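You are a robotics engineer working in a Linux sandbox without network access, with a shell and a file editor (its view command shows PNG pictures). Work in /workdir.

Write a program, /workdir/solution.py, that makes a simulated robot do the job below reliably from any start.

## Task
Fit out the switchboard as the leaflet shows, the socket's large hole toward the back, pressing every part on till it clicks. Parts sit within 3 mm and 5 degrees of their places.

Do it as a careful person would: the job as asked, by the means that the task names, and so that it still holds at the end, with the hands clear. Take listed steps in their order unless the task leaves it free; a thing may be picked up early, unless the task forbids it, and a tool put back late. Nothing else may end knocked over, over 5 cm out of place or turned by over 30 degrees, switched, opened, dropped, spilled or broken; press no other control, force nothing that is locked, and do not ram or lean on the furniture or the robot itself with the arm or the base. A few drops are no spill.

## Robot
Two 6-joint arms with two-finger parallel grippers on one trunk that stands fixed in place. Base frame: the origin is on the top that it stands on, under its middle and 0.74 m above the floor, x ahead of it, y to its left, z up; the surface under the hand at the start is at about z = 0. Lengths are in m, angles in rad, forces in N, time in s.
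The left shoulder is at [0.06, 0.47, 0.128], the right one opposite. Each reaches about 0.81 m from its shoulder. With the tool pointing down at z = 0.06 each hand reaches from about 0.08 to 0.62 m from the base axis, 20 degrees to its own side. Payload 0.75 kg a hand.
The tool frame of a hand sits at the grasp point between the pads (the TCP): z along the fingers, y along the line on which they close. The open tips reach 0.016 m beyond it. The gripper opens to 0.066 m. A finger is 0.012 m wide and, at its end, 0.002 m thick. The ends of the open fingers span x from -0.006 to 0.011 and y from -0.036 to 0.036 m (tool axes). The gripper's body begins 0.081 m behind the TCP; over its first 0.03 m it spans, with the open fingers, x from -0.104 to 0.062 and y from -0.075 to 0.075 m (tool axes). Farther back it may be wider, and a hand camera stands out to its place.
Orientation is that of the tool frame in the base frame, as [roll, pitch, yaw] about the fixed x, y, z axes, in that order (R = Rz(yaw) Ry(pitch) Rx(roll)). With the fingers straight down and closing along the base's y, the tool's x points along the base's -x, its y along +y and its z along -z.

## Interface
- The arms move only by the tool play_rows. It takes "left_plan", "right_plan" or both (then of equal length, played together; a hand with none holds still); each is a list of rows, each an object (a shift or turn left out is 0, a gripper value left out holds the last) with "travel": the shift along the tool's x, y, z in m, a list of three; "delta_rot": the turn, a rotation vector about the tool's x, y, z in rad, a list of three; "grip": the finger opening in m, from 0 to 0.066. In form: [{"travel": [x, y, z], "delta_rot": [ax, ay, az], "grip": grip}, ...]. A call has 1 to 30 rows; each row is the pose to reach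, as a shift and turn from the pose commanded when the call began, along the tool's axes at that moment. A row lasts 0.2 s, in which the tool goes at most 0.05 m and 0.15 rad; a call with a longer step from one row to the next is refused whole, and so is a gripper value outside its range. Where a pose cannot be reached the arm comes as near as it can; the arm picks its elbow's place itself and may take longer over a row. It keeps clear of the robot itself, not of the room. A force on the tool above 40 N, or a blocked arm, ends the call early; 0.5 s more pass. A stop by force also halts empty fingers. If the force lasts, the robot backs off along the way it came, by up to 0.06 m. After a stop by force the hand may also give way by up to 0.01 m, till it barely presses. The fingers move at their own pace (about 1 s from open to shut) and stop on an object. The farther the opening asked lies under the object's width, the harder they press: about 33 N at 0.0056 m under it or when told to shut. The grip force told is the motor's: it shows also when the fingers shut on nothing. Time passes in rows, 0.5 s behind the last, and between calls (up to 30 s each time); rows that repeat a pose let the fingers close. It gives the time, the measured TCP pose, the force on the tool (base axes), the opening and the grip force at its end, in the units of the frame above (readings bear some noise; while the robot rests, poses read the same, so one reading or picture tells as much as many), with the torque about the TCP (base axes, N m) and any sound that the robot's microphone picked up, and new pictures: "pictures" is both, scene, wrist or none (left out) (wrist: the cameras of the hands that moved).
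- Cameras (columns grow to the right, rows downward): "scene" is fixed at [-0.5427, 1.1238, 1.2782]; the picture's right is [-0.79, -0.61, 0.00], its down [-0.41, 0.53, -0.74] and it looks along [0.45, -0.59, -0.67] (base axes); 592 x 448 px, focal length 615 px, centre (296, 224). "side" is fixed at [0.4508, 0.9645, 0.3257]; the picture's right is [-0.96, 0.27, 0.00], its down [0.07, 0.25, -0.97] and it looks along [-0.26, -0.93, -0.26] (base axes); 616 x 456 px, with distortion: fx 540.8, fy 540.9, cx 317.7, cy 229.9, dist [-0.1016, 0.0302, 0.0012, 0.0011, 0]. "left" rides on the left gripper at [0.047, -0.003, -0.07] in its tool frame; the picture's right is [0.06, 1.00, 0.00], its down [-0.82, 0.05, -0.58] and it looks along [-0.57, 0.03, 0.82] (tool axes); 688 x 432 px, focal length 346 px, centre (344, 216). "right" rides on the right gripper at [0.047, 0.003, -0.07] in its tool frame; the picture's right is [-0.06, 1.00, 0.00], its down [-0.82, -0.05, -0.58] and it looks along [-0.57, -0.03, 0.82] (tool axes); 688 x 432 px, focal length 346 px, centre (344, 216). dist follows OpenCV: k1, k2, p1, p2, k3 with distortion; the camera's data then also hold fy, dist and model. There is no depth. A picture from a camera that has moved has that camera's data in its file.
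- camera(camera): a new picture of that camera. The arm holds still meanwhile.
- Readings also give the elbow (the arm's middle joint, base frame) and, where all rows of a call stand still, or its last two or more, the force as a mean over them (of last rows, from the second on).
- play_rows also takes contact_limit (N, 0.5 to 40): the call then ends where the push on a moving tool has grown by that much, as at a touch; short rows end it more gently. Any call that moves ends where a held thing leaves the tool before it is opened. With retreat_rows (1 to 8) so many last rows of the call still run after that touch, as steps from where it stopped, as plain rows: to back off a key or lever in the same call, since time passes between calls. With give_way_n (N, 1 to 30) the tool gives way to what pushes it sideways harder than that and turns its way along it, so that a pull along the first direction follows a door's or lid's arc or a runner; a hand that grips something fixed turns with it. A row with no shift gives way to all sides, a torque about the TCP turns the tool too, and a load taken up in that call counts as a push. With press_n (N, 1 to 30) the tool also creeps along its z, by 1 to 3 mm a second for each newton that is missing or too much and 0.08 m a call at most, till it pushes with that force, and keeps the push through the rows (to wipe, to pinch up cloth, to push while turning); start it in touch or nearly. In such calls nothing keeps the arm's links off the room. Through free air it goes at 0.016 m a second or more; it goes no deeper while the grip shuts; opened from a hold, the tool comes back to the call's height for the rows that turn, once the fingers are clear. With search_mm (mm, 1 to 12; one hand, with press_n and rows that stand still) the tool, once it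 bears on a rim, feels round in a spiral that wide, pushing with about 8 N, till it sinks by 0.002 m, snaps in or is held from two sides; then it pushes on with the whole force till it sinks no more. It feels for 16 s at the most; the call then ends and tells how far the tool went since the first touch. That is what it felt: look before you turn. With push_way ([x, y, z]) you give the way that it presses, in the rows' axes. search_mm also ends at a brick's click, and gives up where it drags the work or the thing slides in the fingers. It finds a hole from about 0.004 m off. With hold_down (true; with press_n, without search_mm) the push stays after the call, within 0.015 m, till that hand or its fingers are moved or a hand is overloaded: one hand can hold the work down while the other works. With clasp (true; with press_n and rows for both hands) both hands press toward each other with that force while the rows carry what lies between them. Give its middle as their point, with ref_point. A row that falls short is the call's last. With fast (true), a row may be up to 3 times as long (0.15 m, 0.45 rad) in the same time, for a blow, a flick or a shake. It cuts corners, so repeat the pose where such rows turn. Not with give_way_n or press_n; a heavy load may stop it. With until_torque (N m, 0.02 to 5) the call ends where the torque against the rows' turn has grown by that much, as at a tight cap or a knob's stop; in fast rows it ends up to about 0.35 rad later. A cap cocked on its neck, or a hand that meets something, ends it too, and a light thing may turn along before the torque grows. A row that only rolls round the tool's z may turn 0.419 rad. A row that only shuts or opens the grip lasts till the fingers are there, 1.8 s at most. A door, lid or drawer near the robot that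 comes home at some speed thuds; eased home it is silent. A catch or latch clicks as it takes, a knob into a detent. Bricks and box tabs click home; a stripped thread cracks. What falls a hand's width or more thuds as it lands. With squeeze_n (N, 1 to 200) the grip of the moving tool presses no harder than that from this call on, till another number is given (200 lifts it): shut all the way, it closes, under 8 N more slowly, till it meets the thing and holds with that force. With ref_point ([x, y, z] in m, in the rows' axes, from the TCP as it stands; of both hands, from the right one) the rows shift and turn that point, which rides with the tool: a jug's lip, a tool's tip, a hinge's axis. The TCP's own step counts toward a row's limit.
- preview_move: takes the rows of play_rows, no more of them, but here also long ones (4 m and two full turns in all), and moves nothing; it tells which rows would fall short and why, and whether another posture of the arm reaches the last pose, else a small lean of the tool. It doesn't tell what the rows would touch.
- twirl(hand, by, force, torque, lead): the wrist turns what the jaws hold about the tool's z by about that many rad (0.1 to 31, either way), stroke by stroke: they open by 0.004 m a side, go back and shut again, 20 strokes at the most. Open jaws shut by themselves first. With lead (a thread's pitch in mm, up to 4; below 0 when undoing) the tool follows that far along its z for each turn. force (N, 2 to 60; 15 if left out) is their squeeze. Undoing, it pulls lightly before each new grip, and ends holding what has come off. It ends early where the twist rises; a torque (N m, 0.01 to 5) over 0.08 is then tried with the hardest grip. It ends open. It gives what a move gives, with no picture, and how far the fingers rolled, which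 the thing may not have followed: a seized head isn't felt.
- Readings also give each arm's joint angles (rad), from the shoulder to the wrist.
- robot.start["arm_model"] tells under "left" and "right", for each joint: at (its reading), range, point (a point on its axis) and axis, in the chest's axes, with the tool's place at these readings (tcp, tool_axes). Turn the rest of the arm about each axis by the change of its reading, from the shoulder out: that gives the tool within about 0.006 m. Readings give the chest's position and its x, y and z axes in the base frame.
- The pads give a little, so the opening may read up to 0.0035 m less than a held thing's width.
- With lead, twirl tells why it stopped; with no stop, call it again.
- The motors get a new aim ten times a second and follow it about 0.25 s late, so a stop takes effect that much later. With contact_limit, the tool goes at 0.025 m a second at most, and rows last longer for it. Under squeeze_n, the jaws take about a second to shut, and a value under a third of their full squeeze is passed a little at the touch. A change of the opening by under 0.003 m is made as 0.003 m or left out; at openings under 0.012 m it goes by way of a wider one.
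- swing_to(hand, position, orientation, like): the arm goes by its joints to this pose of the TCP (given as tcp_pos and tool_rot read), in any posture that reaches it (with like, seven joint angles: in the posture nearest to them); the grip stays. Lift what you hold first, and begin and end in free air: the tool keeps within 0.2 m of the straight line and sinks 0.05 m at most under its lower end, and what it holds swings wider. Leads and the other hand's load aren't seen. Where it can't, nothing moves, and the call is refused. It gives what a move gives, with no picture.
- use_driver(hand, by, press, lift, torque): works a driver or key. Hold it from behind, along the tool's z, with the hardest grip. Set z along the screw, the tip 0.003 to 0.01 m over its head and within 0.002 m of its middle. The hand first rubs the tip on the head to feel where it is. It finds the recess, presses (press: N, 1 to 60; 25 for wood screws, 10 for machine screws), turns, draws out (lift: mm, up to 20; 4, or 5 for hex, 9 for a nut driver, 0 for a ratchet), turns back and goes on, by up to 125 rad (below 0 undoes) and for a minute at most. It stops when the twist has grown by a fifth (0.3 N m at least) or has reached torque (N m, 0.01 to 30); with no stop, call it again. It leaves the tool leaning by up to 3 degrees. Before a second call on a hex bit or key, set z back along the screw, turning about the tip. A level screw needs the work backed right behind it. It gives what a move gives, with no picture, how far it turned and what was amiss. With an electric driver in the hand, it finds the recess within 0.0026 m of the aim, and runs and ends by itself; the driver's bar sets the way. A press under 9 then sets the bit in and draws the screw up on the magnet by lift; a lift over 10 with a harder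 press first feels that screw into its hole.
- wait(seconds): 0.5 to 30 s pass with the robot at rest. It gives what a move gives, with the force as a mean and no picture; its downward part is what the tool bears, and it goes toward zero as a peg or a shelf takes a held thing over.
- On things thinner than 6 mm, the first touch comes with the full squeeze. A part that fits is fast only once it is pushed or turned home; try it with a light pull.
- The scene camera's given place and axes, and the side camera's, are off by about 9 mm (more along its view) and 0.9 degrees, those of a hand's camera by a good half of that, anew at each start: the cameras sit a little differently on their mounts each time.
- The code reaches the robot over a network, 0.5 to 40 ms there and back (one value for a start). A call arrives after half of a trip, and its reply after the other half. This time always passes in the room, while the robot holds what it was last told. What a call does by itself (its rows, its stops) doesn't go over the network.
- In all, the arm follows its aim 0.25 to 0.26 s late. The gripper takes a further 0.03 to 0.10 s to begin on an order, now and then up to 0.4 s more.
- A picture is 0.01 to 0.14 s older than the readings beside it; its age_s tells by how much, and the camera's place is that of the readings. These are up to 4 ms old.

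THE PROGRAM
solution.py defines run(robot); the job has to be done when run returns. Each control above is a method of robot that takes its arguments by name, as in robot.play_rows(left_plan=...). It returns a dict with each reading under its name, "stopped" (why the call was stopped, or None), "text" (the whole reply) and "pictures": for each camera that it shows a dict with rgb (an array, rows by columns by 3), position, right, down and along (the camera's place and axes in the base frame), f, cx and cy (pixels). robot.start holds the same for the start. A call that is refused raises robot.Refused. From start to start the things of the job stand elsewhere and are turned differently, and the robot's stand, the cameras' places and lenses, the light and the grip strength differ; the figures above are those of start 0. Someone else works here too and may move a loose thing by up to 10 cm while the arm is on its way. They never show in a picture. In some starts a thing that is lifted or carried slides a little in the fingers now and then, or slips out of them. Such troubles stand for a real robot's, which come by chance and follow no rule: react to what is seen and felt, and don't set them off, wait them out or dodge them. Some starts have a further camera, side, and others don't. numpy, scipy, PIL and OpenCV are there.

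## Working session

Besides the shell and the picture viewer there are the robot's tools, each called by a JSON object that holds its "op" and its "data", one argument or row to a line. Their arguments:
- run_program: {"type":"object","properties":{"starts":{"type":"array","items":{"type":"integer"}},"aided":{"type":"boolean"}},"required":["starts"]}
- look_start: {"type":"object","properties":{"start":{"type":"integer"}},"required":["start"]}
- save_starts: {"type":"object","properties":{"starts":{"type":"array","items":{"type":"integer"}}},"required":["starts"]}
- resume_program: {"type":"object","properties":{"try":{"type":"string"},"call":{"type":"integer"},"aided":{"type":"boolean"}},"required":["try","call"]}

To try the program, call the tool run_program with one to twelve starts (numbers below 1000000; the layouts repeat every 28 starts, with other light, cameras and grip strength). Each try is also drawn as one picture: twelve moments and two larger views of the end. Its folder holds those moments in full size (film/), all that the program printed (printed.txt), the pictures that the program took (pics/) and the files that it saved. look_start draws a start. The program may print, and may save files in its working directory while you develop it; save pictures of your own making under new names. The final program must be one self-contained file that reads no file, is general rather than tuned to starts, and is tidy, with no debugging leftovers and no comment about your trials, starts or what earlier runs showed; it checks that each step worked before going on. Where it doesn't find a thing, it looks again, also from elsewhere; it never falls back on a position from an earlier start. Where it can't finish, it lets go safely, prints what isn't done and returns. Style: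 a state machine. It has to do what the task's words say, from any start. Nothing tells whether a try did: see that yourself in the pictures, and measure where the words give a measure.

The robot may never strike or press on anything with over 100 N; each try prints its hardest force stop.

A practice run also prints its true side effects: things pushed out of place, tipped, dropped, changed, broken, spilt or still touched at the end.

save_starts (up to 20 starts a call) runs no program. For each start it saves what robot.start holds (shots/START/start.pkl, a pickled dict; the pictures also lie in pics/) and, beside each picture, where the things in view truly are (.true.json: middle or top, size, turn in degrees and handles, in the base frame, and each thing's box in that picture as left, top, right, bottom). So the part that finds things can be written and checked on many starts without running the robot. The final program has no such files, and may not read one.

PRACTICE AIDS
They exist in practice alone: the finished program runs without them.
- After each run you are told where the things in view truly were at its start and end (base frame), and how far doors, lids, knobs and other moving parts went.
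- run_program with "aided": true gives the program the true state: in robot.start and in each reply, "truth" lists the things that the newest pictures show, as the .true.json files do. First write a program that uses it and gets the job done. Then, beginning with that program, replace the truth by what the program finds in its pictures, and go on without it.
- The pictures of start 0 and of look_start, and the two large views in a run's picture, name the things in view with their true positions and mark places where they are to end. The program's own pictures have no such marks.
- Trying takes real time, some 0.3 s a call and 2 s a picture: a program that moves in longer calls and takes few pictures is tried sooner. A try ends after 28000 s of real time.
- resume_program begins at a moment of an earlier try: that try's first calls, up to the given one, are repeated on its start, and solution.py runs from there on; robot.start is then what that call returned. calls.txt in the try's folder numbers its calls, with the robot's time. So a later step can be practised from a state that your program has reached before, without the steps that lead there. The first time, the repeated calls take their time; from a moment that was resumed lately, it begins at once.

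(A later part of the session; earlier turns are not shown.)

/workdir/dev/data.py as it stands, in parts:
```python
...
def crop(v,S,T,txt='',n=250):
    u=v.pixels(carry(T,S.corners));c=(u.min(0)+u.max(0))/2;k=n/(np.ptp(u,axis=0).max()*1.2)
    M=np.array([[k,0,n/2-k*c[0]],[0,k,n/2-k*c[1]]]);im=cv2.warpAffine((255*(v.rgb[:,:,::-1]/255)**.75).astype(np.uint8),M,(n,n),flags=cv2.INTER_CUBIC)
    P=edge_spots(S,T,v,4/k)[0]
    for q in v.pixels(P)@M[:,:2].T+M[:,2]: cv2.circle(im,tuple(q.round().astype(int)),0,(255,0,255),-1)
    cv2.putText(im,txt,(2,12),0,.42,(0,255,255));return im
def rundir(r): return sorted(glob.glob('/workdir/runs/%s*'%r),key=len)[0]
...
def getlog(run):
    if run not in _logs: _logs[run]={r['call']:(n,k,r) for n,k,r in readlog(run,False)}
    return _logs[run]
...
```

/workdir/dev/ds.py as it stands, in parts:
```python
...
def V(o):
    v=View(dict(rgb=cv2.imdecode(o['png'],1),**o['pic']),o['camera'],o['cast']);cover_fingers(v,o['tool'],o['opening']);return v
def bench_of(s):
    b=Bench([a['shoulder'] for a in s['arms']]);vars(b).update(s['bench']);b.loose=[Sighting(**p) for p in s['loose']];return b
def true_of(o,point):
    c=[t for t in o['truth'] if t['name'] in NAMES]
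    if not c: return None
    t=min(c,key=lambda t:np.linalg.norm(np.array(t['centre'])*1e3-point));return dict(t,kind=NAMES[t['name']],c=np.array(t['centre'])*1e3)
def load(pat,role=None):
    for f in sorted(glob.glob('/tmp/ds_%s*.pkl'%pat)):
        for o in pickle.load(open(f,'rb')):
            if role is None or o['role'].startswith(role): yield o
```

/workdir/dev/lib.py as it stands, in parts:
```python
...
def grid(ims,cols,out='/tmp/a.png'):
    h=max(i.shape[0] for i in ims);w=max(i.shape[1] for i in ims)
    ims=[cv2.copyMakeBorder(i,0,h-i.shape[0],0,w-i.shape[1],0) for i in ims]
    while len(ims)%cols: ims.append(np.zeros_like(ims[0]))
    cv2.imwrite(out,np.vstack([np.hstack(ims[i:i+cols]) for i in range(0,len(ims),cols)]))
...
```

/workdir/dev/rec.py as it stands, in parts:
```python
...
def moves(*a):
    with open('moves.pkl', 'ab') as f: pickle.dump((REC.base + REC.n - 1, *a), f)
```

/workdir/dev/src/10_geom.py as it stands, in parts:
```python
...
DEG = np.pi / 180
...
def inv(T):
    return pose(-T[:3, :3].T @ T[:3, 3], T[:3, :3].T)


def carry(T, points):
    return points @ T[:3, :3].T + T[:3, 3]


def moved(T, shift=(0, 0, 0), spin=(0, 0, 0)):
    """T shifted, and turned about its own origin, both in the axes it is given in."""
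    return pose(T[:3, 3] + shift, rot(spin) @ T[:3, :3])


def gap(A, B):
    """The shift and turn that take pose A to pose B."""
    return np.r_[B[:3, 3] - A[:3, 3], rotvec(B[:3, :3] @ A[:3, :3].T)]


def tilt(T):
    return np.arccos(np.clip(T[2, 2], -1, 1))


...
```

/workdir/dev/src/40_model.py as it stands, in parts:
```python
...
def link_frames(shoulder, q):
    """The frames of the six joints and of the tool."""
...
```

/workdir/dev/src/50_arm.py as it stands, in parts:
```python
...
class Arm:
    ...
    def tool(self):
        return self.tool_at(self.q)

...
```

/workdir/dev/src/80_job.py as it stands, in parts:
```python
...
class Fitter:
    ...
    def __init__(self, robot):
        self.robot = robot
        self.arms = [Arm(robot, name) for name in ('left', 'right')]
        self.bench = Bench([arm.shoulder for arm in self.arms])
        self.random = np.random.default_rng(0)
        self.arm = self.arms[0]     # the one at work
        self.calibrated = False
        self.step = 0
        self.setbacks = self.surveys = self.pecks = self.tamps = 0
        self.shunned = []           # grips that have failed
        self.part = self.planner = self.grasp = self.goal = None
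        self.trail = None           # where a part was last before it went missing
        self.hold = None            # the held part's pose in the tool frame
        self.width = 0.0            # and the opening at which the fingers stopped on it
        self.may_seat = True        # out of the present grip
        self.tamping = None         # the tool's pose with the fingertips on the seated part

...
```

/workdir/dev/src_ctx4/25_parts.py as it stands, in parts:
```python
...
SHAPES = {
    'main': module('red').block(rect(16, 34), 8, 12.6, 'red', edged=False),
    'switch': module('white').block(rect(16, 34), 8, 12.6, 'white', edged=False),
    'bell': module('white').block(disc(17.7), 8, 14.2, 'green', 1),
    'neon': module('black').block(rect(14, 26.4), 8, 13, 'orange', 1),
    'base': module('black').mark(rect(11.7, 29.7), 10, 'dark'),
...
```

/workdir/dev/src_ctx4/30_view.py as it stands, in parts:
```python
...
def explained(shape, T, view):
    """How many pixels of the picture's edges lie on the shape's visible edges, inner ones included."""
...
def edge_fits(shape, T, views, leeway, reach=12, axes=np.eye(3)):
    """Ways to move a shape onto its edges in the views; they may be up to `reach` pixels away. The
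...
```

```bash
cd /workdir/dev; awk '/== INSPECT 5 socket/{f=1} /== VERIFY 5/{f=0} f' ../runs/019_start13/notes.txt | grep -E "hold|peck|TROUBLE|close|second|grasp|push|unclick" | cut -c1-170 | head -70; cat v1.py
```

```text
[352]    close socket [253.6 213.9  19.7] tilt 0 share 0.87 met 0.98 | true socket [-2.6  1.1 -0.7] t0 y-90
[354]    second look [-0.1 -0.4 -0.5 -0.8  0.1  0.1] 0.93
[357]    at grasp [ 1.  -0.7  0.5 -0.2 -0.1  0.3] 59.0
[360]    hold [-0.4  0.2 -1.5 -0.3 -0.9  0.4] 0.89 | true socket [-2.9  1.7 -1.1] t0 y-89
[362]    hold [ 0.2  0.1 -0.2 -0.2  0.6  0.4] 0.89 | true socket [-0.1  1.4 -0.8] t1 y-90
[364]    hold [ 0.   0.2  0.  -0.2  0.4  0.5] 0.90 | true socket [-0.5  1.3 -1.1] t1 y-90
[367]    peck [-0. -0.] [ 0.  -0.4 16. ] from [-0.3 -0.1 17.4  0.  -0.1  0.1] [-0.8  2.7 15. ]
[370]    hold [ 0.   0.1 -0.1 -0.2 -0.1  0.5] 0.89 | true socket [-0.5  1.1 -1. ] t0 y-90
[373]    peck [-0.1  0.2] [ 0.3  2.3 17.3] from [ 2.1 -0.2 18.4 -0.1 -0.3  0.2] [-1.7  4.8 15.2]
[376]    hold [ 0.   0.1  0.  -0.2  0.   0.4] 0.90 | true socket [-0.5  1.4 -1.2] t1 y-90
[379]    peck [-0.1  0. ] [ 1.9  0.3 16.9] from [ 0.8 -2.3 22.4 -0.4 -0.1  0. ] [ 1.4 -0.1 14.7]
[382]    hold [-0.   0.1 -0.  -0.1 -0.1  0.5] 0.89 | true socket [ 0.2  0.9 -1.1] t1 y-90
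[385]    peck [-0.4 -0.2] [ 0.3  1.3 16.7] from [ 1.5  0.4 18.1 -0.1 -0.2  0.1] [-0.4  4.7 12.5]
[388]    hold [-0.   0.1  0.  -0.1 -0.   0.4] 0.91 | true socket [-0.4  0.9 -1.2] t0 y-90
[391]    peck [-0.  -0.9] [ 0.1 -0.3 15.7] from [-0.  -0.9 16.9  0.1 -0.2 -0. ] [-1.2  3.2 12.5]
[394]    hold [ 0.   0.1 -0.  -0.2  0.1  0.4] 0.89 | true socket [-0.3  1.4 -1.1] t1 y-90
[397]    peck [ 0.2 -0.1] [ 1.2  1.4 17.6] from [ 1.2 -1.1 20.1 -0.  -0.2  0. ] [ 0.3 -0.9 17.3]
[400]    hold [-0.   0.1  0.  -0.1 -0.1  0.4] 0.90 | true socket [ 0.   1.7 -0.7] t1 y-90
[403]    peck [-1.1 -2.2] [ 1.5 -2.2 18.1] from [-2.5 -0.7 18.1 -0.3  0.1  0.2] [-0.9  2.1 12.4]
[406]    hold [-0.   0.1  0.  -0.2 -0.   0.4] 0.90 | true socket [-0.5  1.2 -0.9] t1 y-90
[409]    peck [ 0.5 -0.3] [-0.5  0.1 16. ] from [ 1.4 -2.6 22.8 -0.5 -0.3 -0. ] [-3.8 10.8 11.5]
[412]    hold [ 0.   0.1 -0.  -0.1 -0.1  0.4] 0.91 | true socket [ 0.   0.6 -1. ] t1 y-90
[415]    peck [-0.5 -0.2] [-0.5 -0.3 15.6] from [-0.2  0.6 15.9  0.   0.   0.1] [-2.2  3.1 15.5]
[418]    hold [ 0.   0.1  0.  -0.2  0.2  0.4] 0.90 | true socket [ 0.2  0.9 -1.1] t1 y-90
[421]    peck [ 1.6 -0. ] [ 2.9  0.3 17.3] from [ 0.2 -2.8 17.3 -0.3  0.2 -0.1] [ 0.4  0.4 16.6]
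[422] TROUBLE the socket does not enter
[425]    hold [-0.1  0.2  0.  -0.2 -0.5  0.3] 0.87 | true socket [ 0.4  0.6 -1.1] t1 y-90
[427]    hold [-0.  -0.  -0.  -0.1 -0.5  0. ] 0.84 | true socket [-1.   0.3 -0.6] t1 y31
[435]    close socket [124.7  64.5  13.2] tilt 0 share 0.88 met 0.98 | true socket [-0.7  0.5 -0.2] t0 y31
[437]    second look [-0.3  0.1 -0.2 -0.1 -0.3 -0. ] 0.84
[440]    at grasp [ 0.9 -0.7  0.4 -0.1 -0.1 -0.2] 59.0
[443]    hold [ 0.5  0.2 -0.6 -0.1 -1.1 -0.1] 0.89 | true socket [-0.7  0.9 -1.1] t0 y31
[446]    hold [ 0.2  0.1 -0.1 -0.   0.6 -0. ] 0.92 | true socket [-0.4  1.5 -1.2] t1 y-90
[448]    hold [ 0.   0.1  0.  -0.   0.4 -0. ] 0.92 | true socket [ 0.3  1.2 -1.1] t1 y-90
[451]    peck [0. 0.] [ 1.1  0.7 17.2] from [ 0.6 -1.6 18.6 -0.3  0.1  0.1] [ 1.3 -1.9 15.7]
[454]    hold [ 0.   0.1 -0.  -0.  -0.  -0. ] 0.92 | true socket [ 0.4  1.4 -1. ] t1 y-90
[457]    peck [0.2 0. ] [ 2.7  0.4 17.2] from [ 0.  -1.3 18.9 -0.1  0.2  0.2] [ 0.6  1.  14.8]
[460]    hold [-0.   0.1 -0.1 -0.  -0.4 -0. ] 0.91 | true socket [-0.1  1.4 -1. ] t0 y-90
[463]    peck [0.3 0.1] [-0.1 -0.2 16.6] from [-0.7 -0.4 17.9  0.   0.3  0. ] [-0.7  0.7 13.4]
[466]    hold [-0.   0.1  0.1 -0.   0.1 -0. ] 0.91 | true socket [-0.   1.  -1.5] t0 y-90
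[469]    peck [ 0.3 -0.1] [ 1.4  0.1 16.8] from [-0.4 -0.9 17.4 -0.1  0.1 -0. ] [ 0.6 -0.8 14.4]
[472]    hold [-0.   0.1 -0.1  0.  -0.7 -0. ] 0.91 | true socket [ 0.2  1.1 -1.5] t1 y-90
[475]    peck [-0.9  0.6] [-0.8 -0.2  9.2] from [-0.3  1.  15.5  0.3  0.1  0.1] [-0.4  0.6  4.2]
[476]    push 0 [ 0.   0.5  4.3  0.4 -0.  -0. ] [-0.1  0.6  4. ]
[477]    push 0 [ 0.   0.6  3.9  0.3 -0.   0.1] [-0.7 -0.5 13.6]
[478]    push 4 [-0.3  1.2  3.  -0.1 -0.2  0. ] [-2.6  5.3 12.7]
from data import *
run=sys.argv[1];ims=[]
for c in map(int,sys.argv[2:]):
    v=getview(run,c);s=state(run,c+1);b=s['bench'];B=board(tuple(b['done']));items=[];H=s['f']['hold']
    if H is not None:
        S=SHAPES[s['part']['kind']];v.screens=[(B,b['box'])];im=draw(v,[(S,v.arm.tool@H,'')],1.4);v.screens=[];v.cover_shape(S,v.arm.tool@H)
    else: im=draw(v,[(SHAPES[p['kind']],p['T'],p['kind']) for p in s['loose']],1.4)
    im=draw(v,[(B,b['box'],'')],1.4,im);cv2.putText(im,str(c),(5,20),0,.7,(0,255,255));ims.append(im)
grid(ims,2)
```

```bash
cd /workdir/dev; cat > t5.py <<'E'
from data import *
def moves_of(run):
    out=[]
    with open(rundir(run)+'/moves.pkl','rb') as f:
        while True:
            try: out.append(pickle.load(f))
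            except Exception: return out
if __name__=='__main__':
  np.set_printoptions(precision=1,suppress=True,linewidth=200)
  for s in (1,4,5,6,8,9,10,11,12,13,15,21):
    run='019_start%d'%s;M=moves_of(run);L=getlog(run)
    for h in ('left','right'):
        R=[[] for _ in range(6)];E=[]
        for c,name,q0,aim0,path,aims,q in M:
            if name!=h or len(path)<2 or len(path)>8 or abs(L[c][2][h+'_wrist_force'][2])>4: continue
            d=path[-1]-q0
            for j in range(6):
                if abs(d[j])>0.006 and np.sign(path[-1][j]-path[-2][j])==np.sign(d[j]): R[j].append(np.sign(d[j])*(path[-1][j]-q[j])*1e3)
            E.append(gap(link_frames((0,0,0),path[-1])[-1],link_frames((0,0,0),q)[-1])[:3])
        E=np.array(E)
        print(s,h[0],len(E),'mean',np.array([np.mean(r) for r in R]),'sd',np.array([np.std(r) for r in R]),'xyz rms',np.sqrt((E**2).mean(0)))
E
python3 t5.py; python3 - <<'E'
import json
j=json.load(open('/workdir/shots/4/pics/000_scene.true.json'))
for t in (j if isinstance(j,list) else j['things']): print(t['name'],t.get('size'),t.get('tilt'))
E
```

```text
1 l 79 mean [ 2.2  0.2 -1.6  0.3 -1.4  1.8] sd [2.6 2.3 3.4 3.  3.6 3.5] xyz rms [0.8 0.6 1. ]
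1 r 80 mean [ 1.  -1.  -2.3 -1.3 -2.7 -1.6] sd [2.  2.9 4.5 3.2 3.9 3.5] xyz rms [0.6 0.7 1.4]
4 l 84 mean [-0.1  0.2 -0.5 -0.7 -0.7 -1.5] sd [2.9 3.5 6.1 3.7 3.9 5.1] xyz rms [0.8 0.9 1.1]
4 r 116 mean [-0.  -1.3 -1.3 -0.6 -2.   0.5] sd [1.2 3.2 6.  2.5 5.1 2.7] xyz rms [0.7 0.6 2.2]
5 l 123 mean [ 0.3 -0.3 -1.1 -1.3 -3.1 -1.5] sd [1.9 2.3 3.6 2.9 3.7 3.1] xyz rms [0.6 0.6 1. ]
5 r 73 mean [-0.1 -1.2 -0.9 -1.8 -0.8 -0.1] sd [1.9 2.5 4.  3.8 3.9 3. ] xyz rms [0.6 0.6 1.3]
6 l 98 mean [-0.8  0.2 -3.2 -0.3 -3.6  0.6] sd [2.2 3.6 5.9 2.6 4.7 4.5] xyz rms [0.8 0.7 1.6]
6 r 69 mean [ 1.  -0.9 -0.7 -1.5 -1.5 -0.4] sd [1.8 3.7 5.  2.2 4.1 3.2] xyz rms [0.8 0.7 1.6]
8 l 69 mean [-0.  -1.3 -1.9 -3.  -1.1 -1.1] sd [1.9 2.3 3.9 2.2 3.5 3.3] xyz rms [0.7 0.7 1.2]
8 r 109 mean [ 1.2  0.8  3.2  0.1 -0.4  0.3] sd [2.6 6.9 7.5 2.8 4.5 4. ] xyz rms [1.3 1.4 1.8]
9 l 68 mean [ 0.6 -1.  -1.6 -1.2 -1.7 -0.1] sd [2.7 2.4 4.3 1.8 3.9 3.5] xyz rms [0.6 0.7 1.3]
9 r 87 mean [-0.3  0.2  0.   0.2 -0.9 -1.1] sd [2.3 3.1 4.6 2.5 3.3 3.6] xyz rms [0.7 0.8 1.2]
10 l 100 mean [ 0.5 -0.3 -0.6 -1.8 -1.9 -0.2] sd [2.9 3.2 5.9 3.3 4.3 4.3] xyz rms [0.9 1.  1.2]
10 r 76 mean [ 2.4 -0.5 -1.2 -2.  -1.5 -1.9] sd [2.8 2.9 5.1 3.3 4.1 4.1] xyz rms [0.7 0.7 1.5]
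11 l 93 mean [ 1.  -0.1 -2.1 -0.7 -2.  -0.2] sd [3.4 2.5 3.8 3.8 3.8 5.1] xyz rms [0.8 0.7 0.9]
11 r 96 mean [-1.5 -1.5  0.  -1.9 -1.1 -0.9] sd [1.7 3.3 5.1 2.1 4.8 3.2] xyz rms [0.7 0.7 1.7]
12 l 50 mean [-1.1 -1.6 -1.6 -1.5 -1.  -0.7] sd [1.8 2.6 4.9 2.  3.9 2.7] xyz rms [0.6 0.8 1.8]
12 r 111 mean [ 1.5 -1.4  0.2 -0.5 -1.5  1.1] sd [2.4 2.7 3.7 2.4 4.1 4.1] xyz rms [0.6 0.6 1.1]
13 l 113 mean [-0.6 -0.6  0.2 -0.7 -1.7 -1.6] sd [2.8 3.9 7.  1.7 4.8 3.2] xyz rms [1.  1.1 2. ]
13 r 69 mean [ 0.3 -1.1  0.3 -0.9 -1.7  2.7] sd [4.1 3.6 4.7 1.9 3.7 2.5] xyz rms [0.7 0.9 1.2]
15 l 30 mean [-0.1 -0.5 -1.5 -0.  -2.9  0.7] sd [2.8 1.6 2.3 2.1 2.  2.8] xyz rms [0.5 0.6 0.8]
15 r 75 mean [-0.7 -1.2 -1.1 -1.3 -1.2 -2.4] sd [1.8 4.2 8.2 3.  4.5 4.4] xyz rms [0.6 0.7 1.4]
21 l 33 mean [ 0.5 -1.  -1.3 -1.4 -2.4  1.8] sd [2.5 2.4 3.2 2.4 3.6 3.6] xyz rms [0.5 0.6 1.2]
21 r 158 mean [ 8.2 -0.  -0.2 -0.  -0.5  1.3] sd [8.8 5.  8.2 6.2 5.8 5.5] xyz rms [2.6 1.4 1.8]
switchboard box [0.2, 0.156, 0.038] 0
red main switch [0.022, 0.045, 0.028] 0
black fuse base [0.022, 0.045, 0.025] 0
orange neon indicator [0.022, 0.045, 0.028] 0
white switch module [0.022, 0.045, 0.028] 0
grey fan regulator [0.044, 0.045, 0.035] 0
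three pin socket module [0.044, 0.045, 0.025] 0
white switch module [0.022, 0.045, 0.028] 84
white switch module [0.022, 0.045, 0.028] 0
white switch module [0.022, 0.045, 0.028] 0
green bell push [0.022, 0.045, 0.03] 0
china fuse carrier [0.016, 0.034, 0.022] 90
black regulator knob [0.028, 0.028, 0.015] 0
gold cover frame [0.165, 0.058, 0.009] 4
gold cover frame [0.165, 0.058, 0.009] 0
right module board [0.27, 0.17, 0.006] 0
```

```bash
cd /workdir/dev; cat > t6.py <<'E'
from t5 import *
np.set_printoptions(precision=1,suppress=True,linewidth=200)
run='019_start21';M=moves_of(run);L=getlog(run);n=0
for c,name,q0,aim0,path,aims,q in M:
    if name!='right' or not 230<c<300: continue
    d=path[-1]-q0
    print(c,len(path),'d %.1f'%(d[0]*1e3),'aim-q0 %.1f'%((aim0-q0)[0]*1e3),'aim-target %.1f'%((aims[-1]-path[-1])[0]*1e3),'res %.1f'%((path[-1]-q)[0]*1e3),'F',L[c][2]['right_wrist_force'])
E
python3 t6.py; awk '/== INSPECT 3 switch/{f=1} /== VERIFY 3/{f=0} f' ../runs/019_start21/notes.txt | grep -E "peck|TROUBLE|close|unclick" | cut -c1-170 | head -40
```

```text
232 3 d -3.3 aim-q0 1.0 aim-target -1.4 res 1.1 F [0.7, 0.7, 1.3]
233 2 d 1.1 aim-q0 -0.3 aim-target -1.4 res 0.9 F [0.7, 3.1, 1.0]
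234 4 d 0.9 aim-q0 -0.5 aim-target -1.4 res 0.2 F [0.6, 1.7, 3.3]
241 5 d -0.0 aim-q0 -0.3 aim-target -0.3 res -0.1 F [1.3, 2.4, -4.0]
242 1 d -1.1 aim-q0 -0.4 aim-target 0.8 res -1.6 F [-4.8, -7.9, -2.7]
244 2 d -0.3 aim-q0 -0.8 aim-target -0.5 res -0.3 F [0.8, 0.8, 2.8]
245 1 d -0.3 aim-q0 -0.9 aim-target -0.5 res -0.9 F [6.4, 9.1, -1.8]
246 4 d -0.9 aim-q0 -1.4 aim-target -0.5 res -1.3 F [-1.4, -3.1, 10.2]
247 3 d 0.0 aim-q0 -1.8 aim-target -1.8 res -0.0 F [1.3, 1.3, -3.5]
248 1 d -0.4 aim-q0 -1.8 aim-target -1.4 res -0.7 F [1.4, 2.1, -3.5]
250 2 d -0.4 aim-q0 -2.1 aim-target -1.7 res 0.3 F [0.1, 0.0, 1.3]
251 2 d 0.3 aim-q0 -1.4 aim-target -1.7 res -0.2 F [0.1, 1.5, 2.3]
252 5 d -0.2 aim-q0 -1.9 aim-target -1.7 res 0.7 F [1.4, 1.1, 12.4]
253 3 d 0.0 aim-q0 -1.0 aim-target -1.0 res -0.4 F [0.5, -1.1, -4.3]
254 2 d 0.6 aim-q0 -1.4 aim-target -2.0 res 1.6 F [2.2, 3.8, -1.8]
256 3 d 1.6 aim-q0 -0.4 aim-target 2.5 res 1.2 F [-2.3, -2.2, 1.0]
257 2 d 1.2 aim-q0 3.7 aim-target 3.7 res -0.1 F [-0.4, -1.5, 1.3]
258 5 d -0.1 aim-q0 3.7 aim-target 3.7 res -1.7 F [-2.6, -3.2, 4.4]
259 3 d 0.0 aim-q0 2.1 aim-target 2.1 res -1.0 F [2.4, 2.8, -2.2]
260 1 d -3.0 aim-q0 1.0 aim-target -2.5 res 0.9 F [1.6, 4.1, -2.3]
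262 2 d 0.6 aim-q0 -1.6 aim-target -2.1 res 0.9 F [7.1, 10.5, -0.1]
263 4 d 0.9 aim-q0 -1.2 aim-target -2.1 res 1.4 F [0.7, 2.1, 2.1]
264 4 d 1.4 aim-q0 -0.7 aim-target 2.5 res -0.2 F [0.9, 1.7, 4.2]
270 5 d 0.0 aim-q0 0.5 aim-target 0.5 res -0.3 F [2.1, 3.4, -3.0]
271 1 d -1.5 aim-q0 0.2 aim-target -2.5 res 2.3 F [-4.6, -8.0, -2.5]
273 2 d 6.1 aim-q0 -0.2 aim-target 2.5 res -2.0 F [4.3, 7.4, -0.3]
274 2 d -2.0 aim-q0 0.5 aim-target -2.5 res 0.6 F [6.3, 10.7, 0.0]
275 6 d 0.6 aim-q0 -1.9 aim-target -2.5 res 3.3 F [-0.9, -2.2, 3.7]
281 5 d 0.0 aim-q0 -0.5 aim-target -0.5 res -0.1 F [0.9, 1.3, -3.5]
282 1 d 1.5 aim-q0 -0.5 aim-target 2.5 res 0.4 F [1.2, 3.1, -3.6]
284 3 d 0.9 aim-q0 2.9 aim-target 1.9 res 0.1 F [0.0, -0.6, 1.3]
285 2 d 0.1 aim-q0 2.0 aim-target 1.9 res -0.4 F [6.0, 10.0, 0.6]
286 4 d -0.4 aim-q0 1.5 aim-target 1.9 res -0.1 F [0.2, 0.6, 10.9]
287 3 d 0.0 aim-q0 1.9 aim-target 1.9 res -0.5 F [1.5, 1.7, -3.2]
288 7 d 0.0 aim-q0 1.4 aim-target 1.4 res -2.0 F [1.1, 1.7, -3.1]
292 49 d 144.4 aim-q0 -0.1 aim-target 2.5 res -3.2 F [0.1, -0.2, 2.2]
294 2 d 7.1 aim-q0 -0.7 aim-target 2.5 res 1.1 F [-0.9, 0.1, 2.3]
295 4 d 1.1 aim-q0 3.6 aim-target 2.5 res 2.1 F [0.7, 0.0, 13.7]
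298 3 d 0.0 aim-q0 -0.4 aim-target -0.4 res 0.5 F [0.9, 0.5, -3.9]
299 3 d 0.0 aim-q0 0.1 aim-target 0.1 res -0.2 F [1.0, 1.4, -2.7]
[185]    close switch [ 260.  -139.5   20.4] tilt 0 share 0.87 met 0.99 | true switch [-7.   2.5 -0.4] t0 y-90
[201]    peck [0. 0.] [0.2 0.7 9.6] from [-0.8  0.7 20.9  0.1  0.2 -0.2] [-0.6 -1.2  3.8]
[206]    unclicked [ 0.3 -0.3  8.9  0.  -0.3  0.1]
[212]    peck [-0.  -0.2] [0.4 0.1 9.6] from [-0.1 -0.6 17.4 -0.1 -0.2  0.1] [-0.8 -2.   4.3]
[217]    unclicked [ 0.3 -0.5  8.6  0.  -0.1 -0.1]
[223]    peck [ 0.3 -0.4] [ 0.3 -0.2  9.3] from [-0.4 -0.9 15.5 -0.1  0.3 -0.1] [-3.5 -7.   3. ]
[228]    unclicked [ 0.3 -0.4  9.9 -0.5 -0.2  0. ]
[234]    peck [-0.3  0.3] [0.4 0.6 9.6] from [-0.8  0.7 16.9 -0.2  0.3  0.3] [0.6 1.7 3.3]
[240]    unclicked [ 0.3 -0.3  9.7  0.5 -0.2 -0.2]
[246]    peck [-1.4  0.2] [-0.9  2.1 13.3] from [-0.1  0.9 16.1 -0.2  0.3  0.2] [-1.4 -3.1 10.2]
[252]    peck [-0.4  0.1] [-0.5  0.3 12.3] from [-0.3  1.2 18.1  0.2  0.2  0.1] [ 1.4  1.1 12.4]
[258]    peck [-0.1  0.2] [-0.   1.7 13.7] from [ 0.6  0.1 18.7 -0.2  0.   0. ] [-2.6 -3.2  4.4]
[264]    peck [ 0.6 -0.7] [ 0.   0.4 10.4] from [-2.   0.3 16.1 -0.   0.3 -0.1] [0.9 1.7 4.2]
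[269]    unclicked [ 0.3 -0.1 10.6  0.6 -0.2  0.1]
[275]    peck [1.3 0.7] [0.  0.2 9.4] from [ 1.  -0.9 20.4  0.2 -0.2  0. ] [-0.9 -2.2  3.7]
[280]    unclicked [ 0.3 -0.4  9.6 -0.3 -0.2  0. ]
[286]    peck [0.8 1. ] [-0.   2.5 13.3] from [ 0.6 -0.  17.8  0.1  0.2 -0.2] [ 0.2  0.6 10.9]
[287] TROUBLE the switch does not enter
[301]    close switch [ 320.  -159.8   20.4] tilt 0 share 0.93 met 0.99 | true switch [-7.   3.8 -0.4] t0 y0
[317]    peck [ 0. -0.] [-0.1  0.2  9.9] from [-0.6  0.4 17.2  0.1  0.3  0.1] [-2.  -2.1  2.4]
[322]    unclicked [ 0.1 -0.4  8.6 -0.  -0.2 -0.1]
[328]    peck [-0.  -0.1] [ 0.2  0.8 10.3] from [-1.9  0.9 15.8 -0.1  0.3  0.2] [-0.1  0.7  1.2]
[334]    unclicked [ 0.4 -0.5  8.5  0.2 -0.5 -0. ]
[340]    peck [-0.4  0.1] [-0.4  0.7 12.5] from [-0.8  0.6 16.3 -0.2  0.3  0.3] [-0.2  0.7  7.4]
[346]    peck [-0.3 -0.5] [ 0.   0.2 10.3] from [-0.1  0.  16.8 -0.3  0.2  0.2] [5.6 9.5 1. ]
[352]    unclicked [ 0.4 -0.3  8.8  0.3 -0.2 -0.2]
[358]    peck [-0.6  0.2] [-0.2  0.   9.6] from [ 0.2  0.5 18.5 -0.1  0.1 -0.2] [0.9 0.7 4.9]
[363]    unclicked [ 0.3 -0.4  8.8  0.3 -0.3 -0. ]
[369]    peck [0.3 1. ] [0.1 0.2 8.5] from [ 1.4 -2.1 13.1 -0.3 -0.1 -0.1] [ 2.3  3.6 10.9]
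[374]    unclicked [ 0.4 -0.5  8.6  0.3 -0.2 -0. ]
[380]    peck [-0.   0.9] [-0.1  0.5  8.9] from [ 0.4 -0.1 15.4  0.1  0.2 -0. ] [-0.3 -1.9  5. ]
[385]    unclicked [ 0.4 -0.4  8.6  0.3 -0.1  0.1]
[391]    peck [1.3 1. ] [ 1.8  2.3 13.6] from [ 2.5 -2.2 18.3 -0.1 -0.1 -0.1] [ 1.5  1.3 12.2]
[397]    peck [-2.1  1.1] [-0.8  1.1 12.9] from [ 1.   0.7 13.9 -0.4  0.2  0.1] [-3.5 -5.8 11.6]
[403]    peck [0.3 0.4] [ 0.3 -0.2  9.2] from [ 0.4 -1.  18.6  0.1  0.2 -0.1] [0.6 1.4 4. ]
[408]    unclicked [-0.1 -0.4  8.6  0.1 -0.3 -0.1]
[409] TROUBLE the switch does not enter
[422]    close switch [118.5 -74.3  14. ] tilt 0 share 0.91 met 0.99 | true switch [-7.5  0.3  0. ] t0 y180
[437]    peck [ 0. -0.] [-0.2  0.3 11.6] from [-1.1  1.  17.6  0.   0.3 -0. ] [-2.5 -4.1  7. ]
```

```bash
cd /workdir/dev; cat q20.py; cat > t7.py <<'E'
from ds import *
ims=[]
for o in load('019'):
    if o['s']['part']['kind']!=sys.argv[1] or not any(o['role'].startswith(r) for r in sys.argv[2].split(',')): continue
    s2=o['s2'];v=V(o)
    if o['role'].startswith('hold'):
        if s2['f']['hold'] is None: continue
        T=o['tool']@s2['f']['hold']
    else:
        if s2['part'] is None: continue
        T=s2['part']['T']
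    S=SHAPES[sys.argv[1]];t=true_of(o,carry(T,S.middle))
    ims.append(crop(v,S,T,'%s %d t%.0f/%d dz%.1f'%(o['run'][9:],o['call'],tilt(T)/DEG,t['tilt'],(t['c']-carry(T,S.middle))[2]),280))
ims=ims[::max(1,len(ims)//15)][:15]
grid(ims,5)
E
python3 t7.py carrier examine,hold_CARRY,hold_ALIGN
```

```text
from ds import *
R={}
for o in load('019','hold'):
    s=o['s'];k=s['part']['kind'];S=SHAPES[k]
    if o['role']=='hold_CARRY': H=s['f']['hold'];lev=tilt(s['part']['T'])<1.5*DEG;n=0;H1=o['s2']['f']['hold'];t1=true_of(o,carry(o['tool']@H,S.middle))['tilt']
    if o['role']=='hold_INSERT' and lev and n==0:
        n=1;t=true_of(o,carry(o['tool']@H,S.middle));He=o['s2']['f']['hold'];ax=o['tool'][:3,1]
        p=lambda H:np.cross(Z,(o['tool']@H)[:3,2])@ax/DEG
        R.setdefault(k,[]).append('%d|%.1f %.1f %.1f|%d'%(t1,p(H),p(H1),p(He),t['tilt']))
for k in R: print(k,'  '.join(R[k]))
```

View /tmp/a.png

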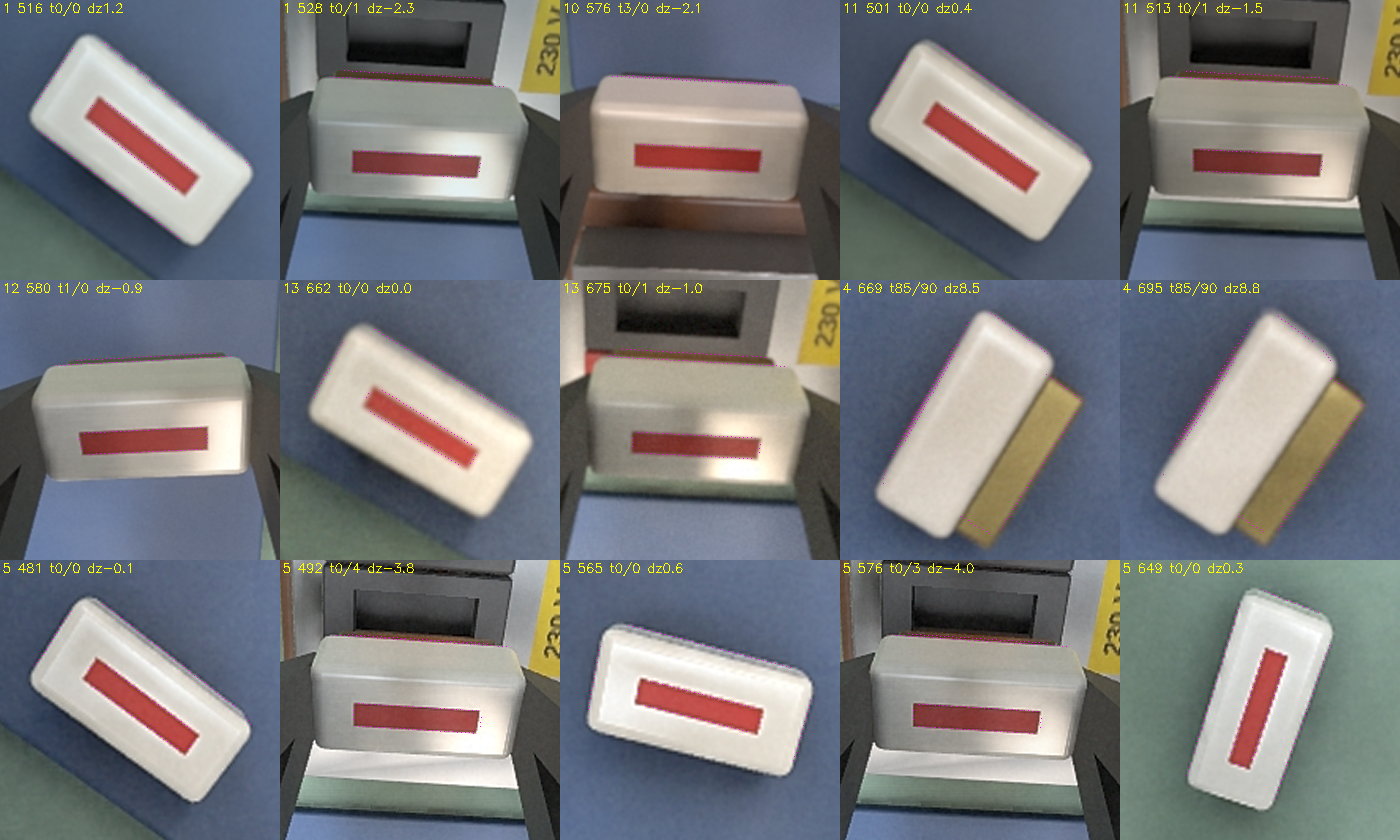

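```bash
cd /workdir/dev; cat > q21.py <<'E'
from ds import *
from multiprocessing import Pool
def one(run):
    out=[];seq=0
    for o in load(run+'.pk'[:0],'hold'):
        if o['run']!=run: continue
        s=o['s'];k=s['part']['kind'];S=SHAPES[k]
        if s['f']['hold'] is None: continue
        if o['role']=='hold_CARRY' and s['f']['may_seat'] and o['call']-int(0)>0 and (not out or out[-1]['width']!=(s['f']['width'],s['f']['step'],tuple(s['part']['T'][:3,3]))): H=s['f']['hold'];seq+=1;n=0;t0=tilt(s['part']['T'])/DEG
        n+=1
        if n>4: continue
        v=V(o);b=bench_of(s);v.screens=[(b.board,b.box)];tool=o['tool'];axes=tool[:3,:3];T=tool@H
        val=lambda f: explained(S,f[1],v)*f[2]
        A=max(edge_fits(S,T,[v],(1,0.4,0.7,0.25,0.12,0.25),6,axes),key=val)
        starts=[moved(T,spin=axes[:,1]*p*DEG) for p in (0,-12,12)]
        Bs=[f for st in starts for f in edge_fits(S,st,[v],(2,0.4,1.5,0.25,4,0.25),14,axes)];B=max(Bs,key=val)
        t=true_of(o,carry(T,S.middle))
        d=lambda F:gap(H,inv(tool)@F[1])*(1,1,1,57.3,57.3,57.3)
        out.append(dict(run=run,call=o['call'],kind=k,seq=seq,n=n,t0=t0,role=o['role'],width=(s['f']['width'],s['f']['step'],tuple(s['part']['T'][:3,3])),ratio=val(B)/max(val(A),1),dA=d(A),dB=d(B),mA=A[2],mB=B[2],tP=tilt(T)/DEG,tA=tilt(A[1])/DEG,tB=tilt(B[1])/DEG,tt=t['tilt'],
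            eP=(t['c']-carry(T,S.middle))@axes,eA=(t['c']-carry(A[1],S.middle))@axes,eB=(t['c']-carry(B[1],S.middle))@axes))
    return out
if __name__=='__main__':
    with Pool(2) as p: R=sum(p.map(one,['019_start%d'%s for s in (1,4,5,6,8,9,10,11,12,13,15,21)],1),[])
    pickle.dump(R,open('/tmp/q21.pkl','wb'))
E
time python3 q21.py; cat > q22.py <<'E'
import pickle,numpy as np
np.set_printoptions(precision=1,suppress=True)
R=pickle.load(open('/tmp/q21.pkl','rb'));print(len(R))
for k in sorted({r['kind'] for r in R}):
  for lev in (1,0):
    rs=[r for r in R if r['kind']==k and r['n']<=3 and (r['t0']<1.5)==lev]
    if not rs: continue
    e=lambda key:np.array([abs(r[key]-r['tt']) for r in rs])
    print('%-9s'%k,'level' if lev else 'other',len(rs),'tilt err med/90 A %.1f %.1f B %.1f %.1f'%(*np.percentile(e('tA'),[50,90]),*np.percentile(e('tB'),[50,90])),'ratio',np.percentile([r['ratio'] for r in rs],[50,90,100]).round(2).tolist(),'dA',np.median([r['dA'][[0,2]] for r in rs],0),np.std([r['dA'][[0,2]] for r in rs],0),'dB',np.median([r['dB'][[0,2,4]] for r in rs],0))
print()
for r in R:
    if r['n']<=3 and r['t0']<20 and (r['ratio']>1.12 or abs(r['tA']-r['tt'])>1.6): print(r['run'][9:],r['call'],r['kind'],r['n'],'t0 %.0f'%r['t0'],'ratio %.2f'%r['ratio'],'dB',r['dB'][[0,2,4]],'met %.2f %.2f'%(r['mA'],r['mB']),'tA %.1f tB %.1f true %d'%(r['tA'],r['tB'],r['tt']))
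E
python3 q22.py
```

```text
563
base      level 36 tilt err med/90 A 0.3 0.7 B 0.4 2.8 ratio [0.98, 1.05, 1.44] dA [-0.2 -1. ] [0.8 0.4] dB [-0.  -1.4 -0.4]
bell      level 33 tilt err med/90 A 0.3 0.5 B 0.3 0.6 ratio [0.97, 1.01, 1.03] dA [-0.5 -0.3] [0.3 0.3] dB [-0.4 -0.4 -0.1]
carrier   level 31 tilt err med/90 A 0.3 0.9 B 2.4 5.0 ratio [1.2, 1.71, 16.99] dA [ 0.4 -0.5] [0.6 0.5] dB [ 0.8 -2.5 -2.8]
frame     level 14 tilt err med/90 A 0.4 0.5 B 0.4 0.5 ratio [1.0, 1.02, 1.03] dA [-0.5 -0.1] [0.5 0.4] dB [-0.5 -0.1  0.1]
frame     other 15 tilt err med/90 A 0.3 0.8 B 0.3 0.8 ratio [1.01, 1.01, 1.03] dA [-0.7 -0.2] [0.4 0.4] dB [-0.9 -0.2  0.2]
knob      level 23 tilt err med/90 A 0.5 0.8 B 0.8 1.8 ratio [1.0, 1.07, 1.12] dA [-0.6 -0.2] [0.3 0.4] dB [-0.3 -0.2  0.7]
knob      other 11 tilt err med/90 A 1.3 1.6 B 1.6 2.0 ratio [1.0, 1.05, 1.05] dA [-0.6 -1.6] [0.9 0.6] dB [-0.5 -1.8  0.3]
main      level 30 tilt err med/90 A 0.4 0.8 B 0.4 0.9 ratio [1.0, 1.5, 2.55] dA [-0.6 -0.3] [0.9 0.5] dB [-0.5 -0.   0.1]
main      other 24 tilt err med/90 A 1.5 4.2 B 1.4 3.8 ratio [1.04, 1.45, 1.61] dA [ 0.  -0.3] [0.7 0.5] dB [ 0.1 -0.4  0.2]
neon      level 36 tilt err med/90 A 0.3 0.7 B 0.6 1.2 ratio [1.06, 1.36, 1.86] dA [-0.5 -0.7] [0.5 0.9] dB [-0.5 -0.8  0.5]
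regulator level 43 tilt err med/90 A 0.5 2.2 B 0.4 0.8 ratio [1.01, 2.36, 7.99] dA [-0.7  0. ] [0.7 1.1] dB [-0.7 -0.1 -0.2]
regulator other 5 tilt err med/90 A 0.8 1.7 B 0.9 1.5 ratio [1.09, 1.13, 1.14] dA [-0.4  0.2] [0.3 0.2] dB [-0.4  0.4  0.7]
socket    level 36 tilt err med/90 A 0.5 0.7 B 0.7 1.1 ratio [1.0, 1.03, 1.23] dA [-0.2 -0.4] [0.4 0.5] dB [-0.2 -0.5 -0.3]
switch    level 135 tilt err med/90 A 0.3 0.8 B 0.4 0.9 ratio [1.02, 1.31, 3.94] dA [-0.4  0.1] [0.8 0.3] dB [-0.4  0.3  0.1]
switch    other 44 tilt err med/90 A 1.9 3.5 B 2.7 5.0 ratio [1.02, 1.34, 2.12] dA [-0.1 -0.4] [0.7 0.8] dB [ 0.  -0.5 -0.6]

1 139 neon 2 t0 0 ratio 1.15 dB [-0.8 -0.1  0.7] met 0.92 0.88 tA 0.7 tB 1.3 true 0
1 141 neon 3 t0 0 ratio 1.21 dB [-0.8 -0.2  0.7] met 0.91 0.92 tA 0.4 tB 0.4 true 1
4 80 main 3 t0 0 ratio 1.20 dB [-0.5  0.4  0.6] met 0.85 0.86 tA 0.6 tB 0.2 true 0
4 146 neon 2 t0 0 ratio 1.12 dB [-0.5 -1.   0.9] met 0.85 0.84 tA 0.3 tB 1.2 true 1
4 148 neon 3 t0 0 ratio 1.21 dB [-0.5 -1.   1. ] met 0.86 0.88 tA 0.6 tB 0.5 true 1
4 320 switch 2 t0 1 ratio 1.13 dB [ 1.4  0.4 -0.6] met 0.93 0.98 tA 1.7 tB 1.2 true 1
4 433 socket 1 t0 0 ratio 1.23 dB [-0.3  0.1 -1.2] met 0.67 0.81 tA 0.4 tB 1.0 true 0
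5 153 neon 3 t0 0 ratio 1.15 dB [ 0.6 -0.3  0.8] met 0.94 0.95 tA 0.5 tB 0.5 true 1
5 194 switch 2 t0 1 ratio 3.77 dB [ 1.9  0.6 -0.3] met 0.44 0.97 tA 1.1 tB 0.9 true 1
5 196 switch 3 t0 1 ratio 3.58 dB [ 1.9  0.6 -0.3] met 0.47 0.97 tA 0.2 tB 0.1 true 0
5 489 carrier 1 t0 0 ratio 1.18 dB [ 1.6 -3.6 -3.8] met 0.90 0.97 tA 0.3 tB 4.0 true 0
5 492 carrier 2 t0 0 ratio 1.29 dB [ 1.7 -3.7 -3.8] met 0.78 0.96 tA 3.8 tB 0.0 true 4
5 494 carrier 3 t0 0 ratio 1.30 dB [ 1.6 -3.7 -3.9] met 0.83 0.97 tA 3.6 tB 0.4 true 4
5 573 carrier 1 t0 0 ratio 1.26 dB [ 1.4 -3.5 -2.8] met 0.90 0.95 tA 0.2 tB 2.7 true 0
5 576 carrier 2 t0 0 ratio 1.16 dB [ 1.3 -3.9 -3.9] met 0.80 0.96 tA 3.1 tB 0.8 true 3
5 578 carrier 3 t0 0 ratio 1.22 dB [ 1.7 -4.7 -4.4] met 0.85 0.97 tA 3.0 tB 1.3 true 3
5 657 carrier 1 t0 0 ratio 1.18 dB [ 0.8 -3.8 -4.3] met 0.92 0.97 tA 0.7 tB 5.0 true 0
5 659 carrier 2 t0 0 ratio 1.34 dB [ 0.8 -3.7 -4.3] met 0.79 0.96 tA 4.3 tB 0.2 true 5
6 182 neon 2 t0 0 ratio 1.15 dB [-0.6 -1.3  0.5] met 0.94 0.94 tA 0.3 tB 0.4 true 0
6 184 neon 3 t0 0 ratio 1.21 dB [-0.5 -1.3  0.5] met 0.91 0.89 tA 0.4 tB 0.3 true 1
6 388 switch 3 t0 0 ratio 1.12 dB [-0.6  0.7  0.6] met 0.93 0.93 tA 0.2 tB 0.4 true 0
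6 507 carrier 1 t0 0 ratio 16.99 dB [-1.9 -2.8 -1.3] met 0.23 0.97 tA 1.0 tB 0.4 true 0
6 509 carrier 2 t0 0 ratio 8.41 dB [ -2.8  -2.9 -20.9] met 0.31 0.89 tA 0.9 tB 20.0 true 0
6 511 carrier 3 t0 0 ratio 2.35 dB [ -2.7  -3.2 -21. ] met 0.62 0.90 tA 2.3 tB 18.6 true 2
8 79 main 2 t0 0 ratio 1.97 dB [-1.1  2.8  2.5] met 0.63 0.87 tA 0.5 tB 2.9 true 3
8 81 main 3 t0 0 ratio 1.87 dB [-1.1  2.8  2.4] met 0.65 0.91 tA 2.8 tB 0.4 true 0
8 204 switch 2 t0 0 ratio 1.27 dB [-0.1  2.2  1.2] met 0.87 0.98 tA 0.2 tB 1.2 true 1
8 206 switch 3 t0 0 ratio 1.21 dB [-0.2  2.3  1.2] met 0.91 0.95 tA 1.1 tB 0.1 true 0
8 239 regulator 2 t0 0 ratio 1.16 dB [-0.8 -0.3 -1.8] met 0.75 0.79 tA 0.5 tB 2.3 true 1
8 387 switch 2 t0 0 ratio 1.18 dB [-0.4  1.6  0.6] met 0.92 0.93 tA 0.2 tB 0.4 true 0
8 439 switch 2 t0 0 ratio 2.97 dB [-1.3  3.5  5.6] met 0.60 0.98 tA 0.9 tB 6.4 true 7
8 441 switch 3 t0 0 ratio 2.20 dB [-1.1  3.1  5.8] met 0.63 0.93 tA 5.5 tB 0.3 true 0
8 665 carrier 1 t0 0 ratio 1.64 dB [-0.6 -2.3 -2.4] met 0.77 0.99 tA 0.1 tB 2.4 true 0
8 668 carrier 2 t0 0 ratio 1.32 dB [-0.5 -2.5 -2.4] met 0.68 0.99 tA 2.4 tB 0.2 true 2
8 670 carrier 3 t0 0 ratio 1.71 dB [-0.6 -2.4 -2.5] met 0.55 0.99 tA 2.4 tB 0.1 true 2
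9 80 main 3 t0 0 ratio 1.15 dB [-1.7 -0.   0.4] met 0.97 0.96 tA 0.3 tB 0.4 true 0
9 233 regulator 1 t0 13 ratio 1.09 dB [-0.7  0.5  0.6] met 0.81 0.82 tA 12.7 tB 12.1 true 11
9 295 switch 2 t0 0 ratio 1.79 dB [-0.5  1.2  1.7] met 0.59 0.91 tA 0.5 tB 1.1 true 1
9 297 switch 3 t0 0 ratio 2.21 dB [-1.2  2.5 -1.5] met 0.57 0.98 tA 1.7 tB 3.2 true 0
10 116 main 1 t0 7 ratio 1.47 dB [ 0.5  1.1 -6. ] met 0.81 0.90 tA 7.0 tB 3.5 true 0
10 119 main 2 t0 7 ratio 1.03 dB [ 0.3  2.5 -7. ] met 0.76 0.83 tA 1.3 tB 5.7 true 6
10 121 main 3 t0 7 ratio 1.46 dB [1.6 0.7 3.6] met 0.74 0.80 tA 0.9 tB 4.7 true 6
10 183 base 1 t0 0 ratio 1.15 dB [-1.9  3.2 -8.6] met 0.60 0.73 tA 0.2 tB 8.4 true 0
10 188 base 3 t0 0 ratio 1.44 dB [ 1.6 -1.   1.3] met 0.68 0.81 tA 0.8 tB 2.2 true 0
10 235 neon 2 t0 0 ratio 1.50 dB [-0.1  3.1  1.5] met 0.78 0.88 tA 0.4 tB 1.8 true 0
10 237 neon 3 t0 0 ratio 1.56 dB [-0.1  3.2  1.6] met 0.74 0.91 tA 1.3 tB 0.4 true 1
10 265 switch 1 t0 1 ratio 1.60 dB [ 1.5  0.2 -1.3] met 0.62 0.96 tA 1.2 tB 0.3 true 0
10 268 switch 2 t0 1 ratio 2.11 dB [ 1.7 -0.4 -1.2] met 0.86 0.94 tA 1.5 tB 0.4 true 0
10 270 switch 3 t0 1 ratio 1.21 dB [ 2.6  0.2 12.2] met 0.89 0.88 tA 1.0 tB 13.2 true 1
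10 381 switch 1 t0 1 ratio 1.82 dB [ 1.5  0.7 -1.7] met 0.58 0.96 tA 0.8 tB 0.8 true 0
10 383 switch 2 t0 1 ratio 1.15 dB [ 1.4  1.3 -0.8] met 0.87 0.93 tA 1.3 tB 0.7 true 0
10 481 switch 3 t0 0 ratio 1.14 dB [-0.7  0.6  0.4] met 0.94 0.94 tA 0.2 tB 0.3 true 0
10 576 carrier 1 t0 0 ratio 1.28 dB [ 0.5 -1.9 -3.1] met 0.94 0.95 tA 0.2 tB 2.9 true 0
10 579 carrier 2 t0 0 ratio 1.32 dB [ 1.6 -1.9 -3.2] met 0.81 0.95 tA 3.2 tB 0.0 true 5
10 581 carrier 3 t0 0 ratio 1.38 dB [ 1.6 -1.8 -3.1] met 0.84 0.96 tA 3.8 tB 0.6 true 5
11 113 main 1 t0 0 ratio 2.55 dB [ 2.1  0.9 -0.5] met 0.62 0.93 tA 0.2 tB 0.8 true 0
11 190 neon 3 t0 0 ratio 1.18 dB [-1.1 -0.8  0.5] met 0.95 0.94 tA 0.1 tB 0.4 true 1
12 81 main 3 t0 0 ratio 1.45 dB [ 0.8  0.1 10.8] met 0.89 0.89 tA 0.6 tB 10.2 true 1
12 153 neon 2 t0 0 ratio 1.86 dB [-0.3 -2.3  1.5] met 0.73 0.82 tA 0.1 tB 1.6 true 0
12 155 neon 3 t0 0 ratio 1.40 dB [-0.4 -2.4  1. ] met 0.85 0.93 tA 1.1 tB 0.1 true 1
12 300 regulator 1 t0 9 ratio 1.14 dB [0.4 0.1 2.4] met 0.58 0.67 tA 8.8 tB 7.5 true 8
12 302 regulator 2 t0 9 ratio 0.99 dB [-0.1  0.5 -0. ] met 0.67 0.67 tA 2.7 tB 2.7 true 1
12 441 switch 3 t0 0 ratio 1.35 dB [0.2 0.3 9.8] met 0.72 0.87 tA 0.6 tB 9.2 true 0
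12 582 carrier 2 t0 0 ratio 1.67 dB [ 0.9 -4.6 -4.3] met 0.83 0.96 tA 0.6 tB 3.8 true 1
12 584 carrier 3 t0 0 ratio 1.20 dB [ 0.9 -4.8 -4.4] met 0.89 0.97 tA 4.0 tB 0.3 true 4
13 143 main 2 t0 0 ratio 1.13 dB [-0.5  0.9  0.8] met 0.77 0.80 tA 0.9 tB 1.5 true 1
13 145 main 3 t0 0 ratio 1.18 dB [-0.5  0.9  1. ] met 0.73 0.75 tA 0.6 tB 0.5 true 0
13 245 neon 2 t0 0 ratio 1.17 dB [-0.8  0.3  0.9] met 0.86 0.90 tA 0.1 tB 1.0 true 0
13 247 neon 3 t0 0 ratio 1.32 dB [-0.8  0.4  1.1] met 0.81 0.90 tA 1.1 tB 0.4 true 2
13 513 switch 1 t0 0 ratio 3.84 dB [ 2.3  1.1 -1. ] met 0.49 0.96 tA 0.3 tB 1.2 true 0
13 516 switch 2 t0 0 ratio 3.71 dB [2.3 1.5 0.7] met 0.41 0.89 tA 1.0 tB 1.7 true 1
13 518 switch 3 t0 0 ratio 3.94 dB [2.2 1.9 0.9] met 0.40 0.94 tA 0.5 tB 0.6 true 0
13 548 switch 2 t0 1 ratio 1.41 dB [-0.8  1.8  0.9] met 0.79 0.84 tA 0.9 tB 1.7 true 1
13 550 switch 3 t0 1 ratio 1.17 dB [-0.5  1.3  0.9] met 0.79 0.84 tA 0.8 tB 1.5 true 1
13 583 switch 1 t0 1 ratio 1.17 dB [ 1.   0.1 -1.2] met 0.84 0.98 tA 1.2 tB 0.4 true 0
15 258 regulator 1 t0 0 ratio 2.46 dB [-1.8  0.  -8. ] met 0.46 0.75 tA 0.6 tB 8.6 true 8
15 260 regulator 2 t0 0 ratio 2.32 dB [-1.7 -0.1 -8.4] met 0.68 0.93 tA 7.8 tB 0.6 true 1
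21 517 regulator 1 t0 0 ratio 2.10 dB [ -1.9  -0.3 -11.9] met 0.56 0.87 tA 1.1 tB 13.0 true 13
21 519 regulator 2 t0 0 ratio 1.70 dB [-2.2  1.  -9. ] met 0.65 0.86 tA 11.5 tB 2.5 true 2
21 543 regulator 2 t0 0 ratio 7.99 dB [ 1.   5.7 -0. ] met 0.37 0.87 tA 0.9 tB 0.8 true 1
21 545 regulator 3 t0 0 ratio 4.29 dB [ 1.   5.7 -0.2] met 0.44 0.86 tA 0.6 tB 0.6 true 0
21 632 regulator 2 t0 0 ratio 2.37 dB [0.1 3.7 2.1] met 0.61 0.89 tA 0.8 tB 2.9 true 3
21 634 regulator 3 t0 0 ratio 2.38 dB [0.1 3.6 2.3] met 0.55 0.86 tA 2.1 tB 0.4 true 0
real	4m22.546s
user	8m29.305s
sys	0m3.982s
```

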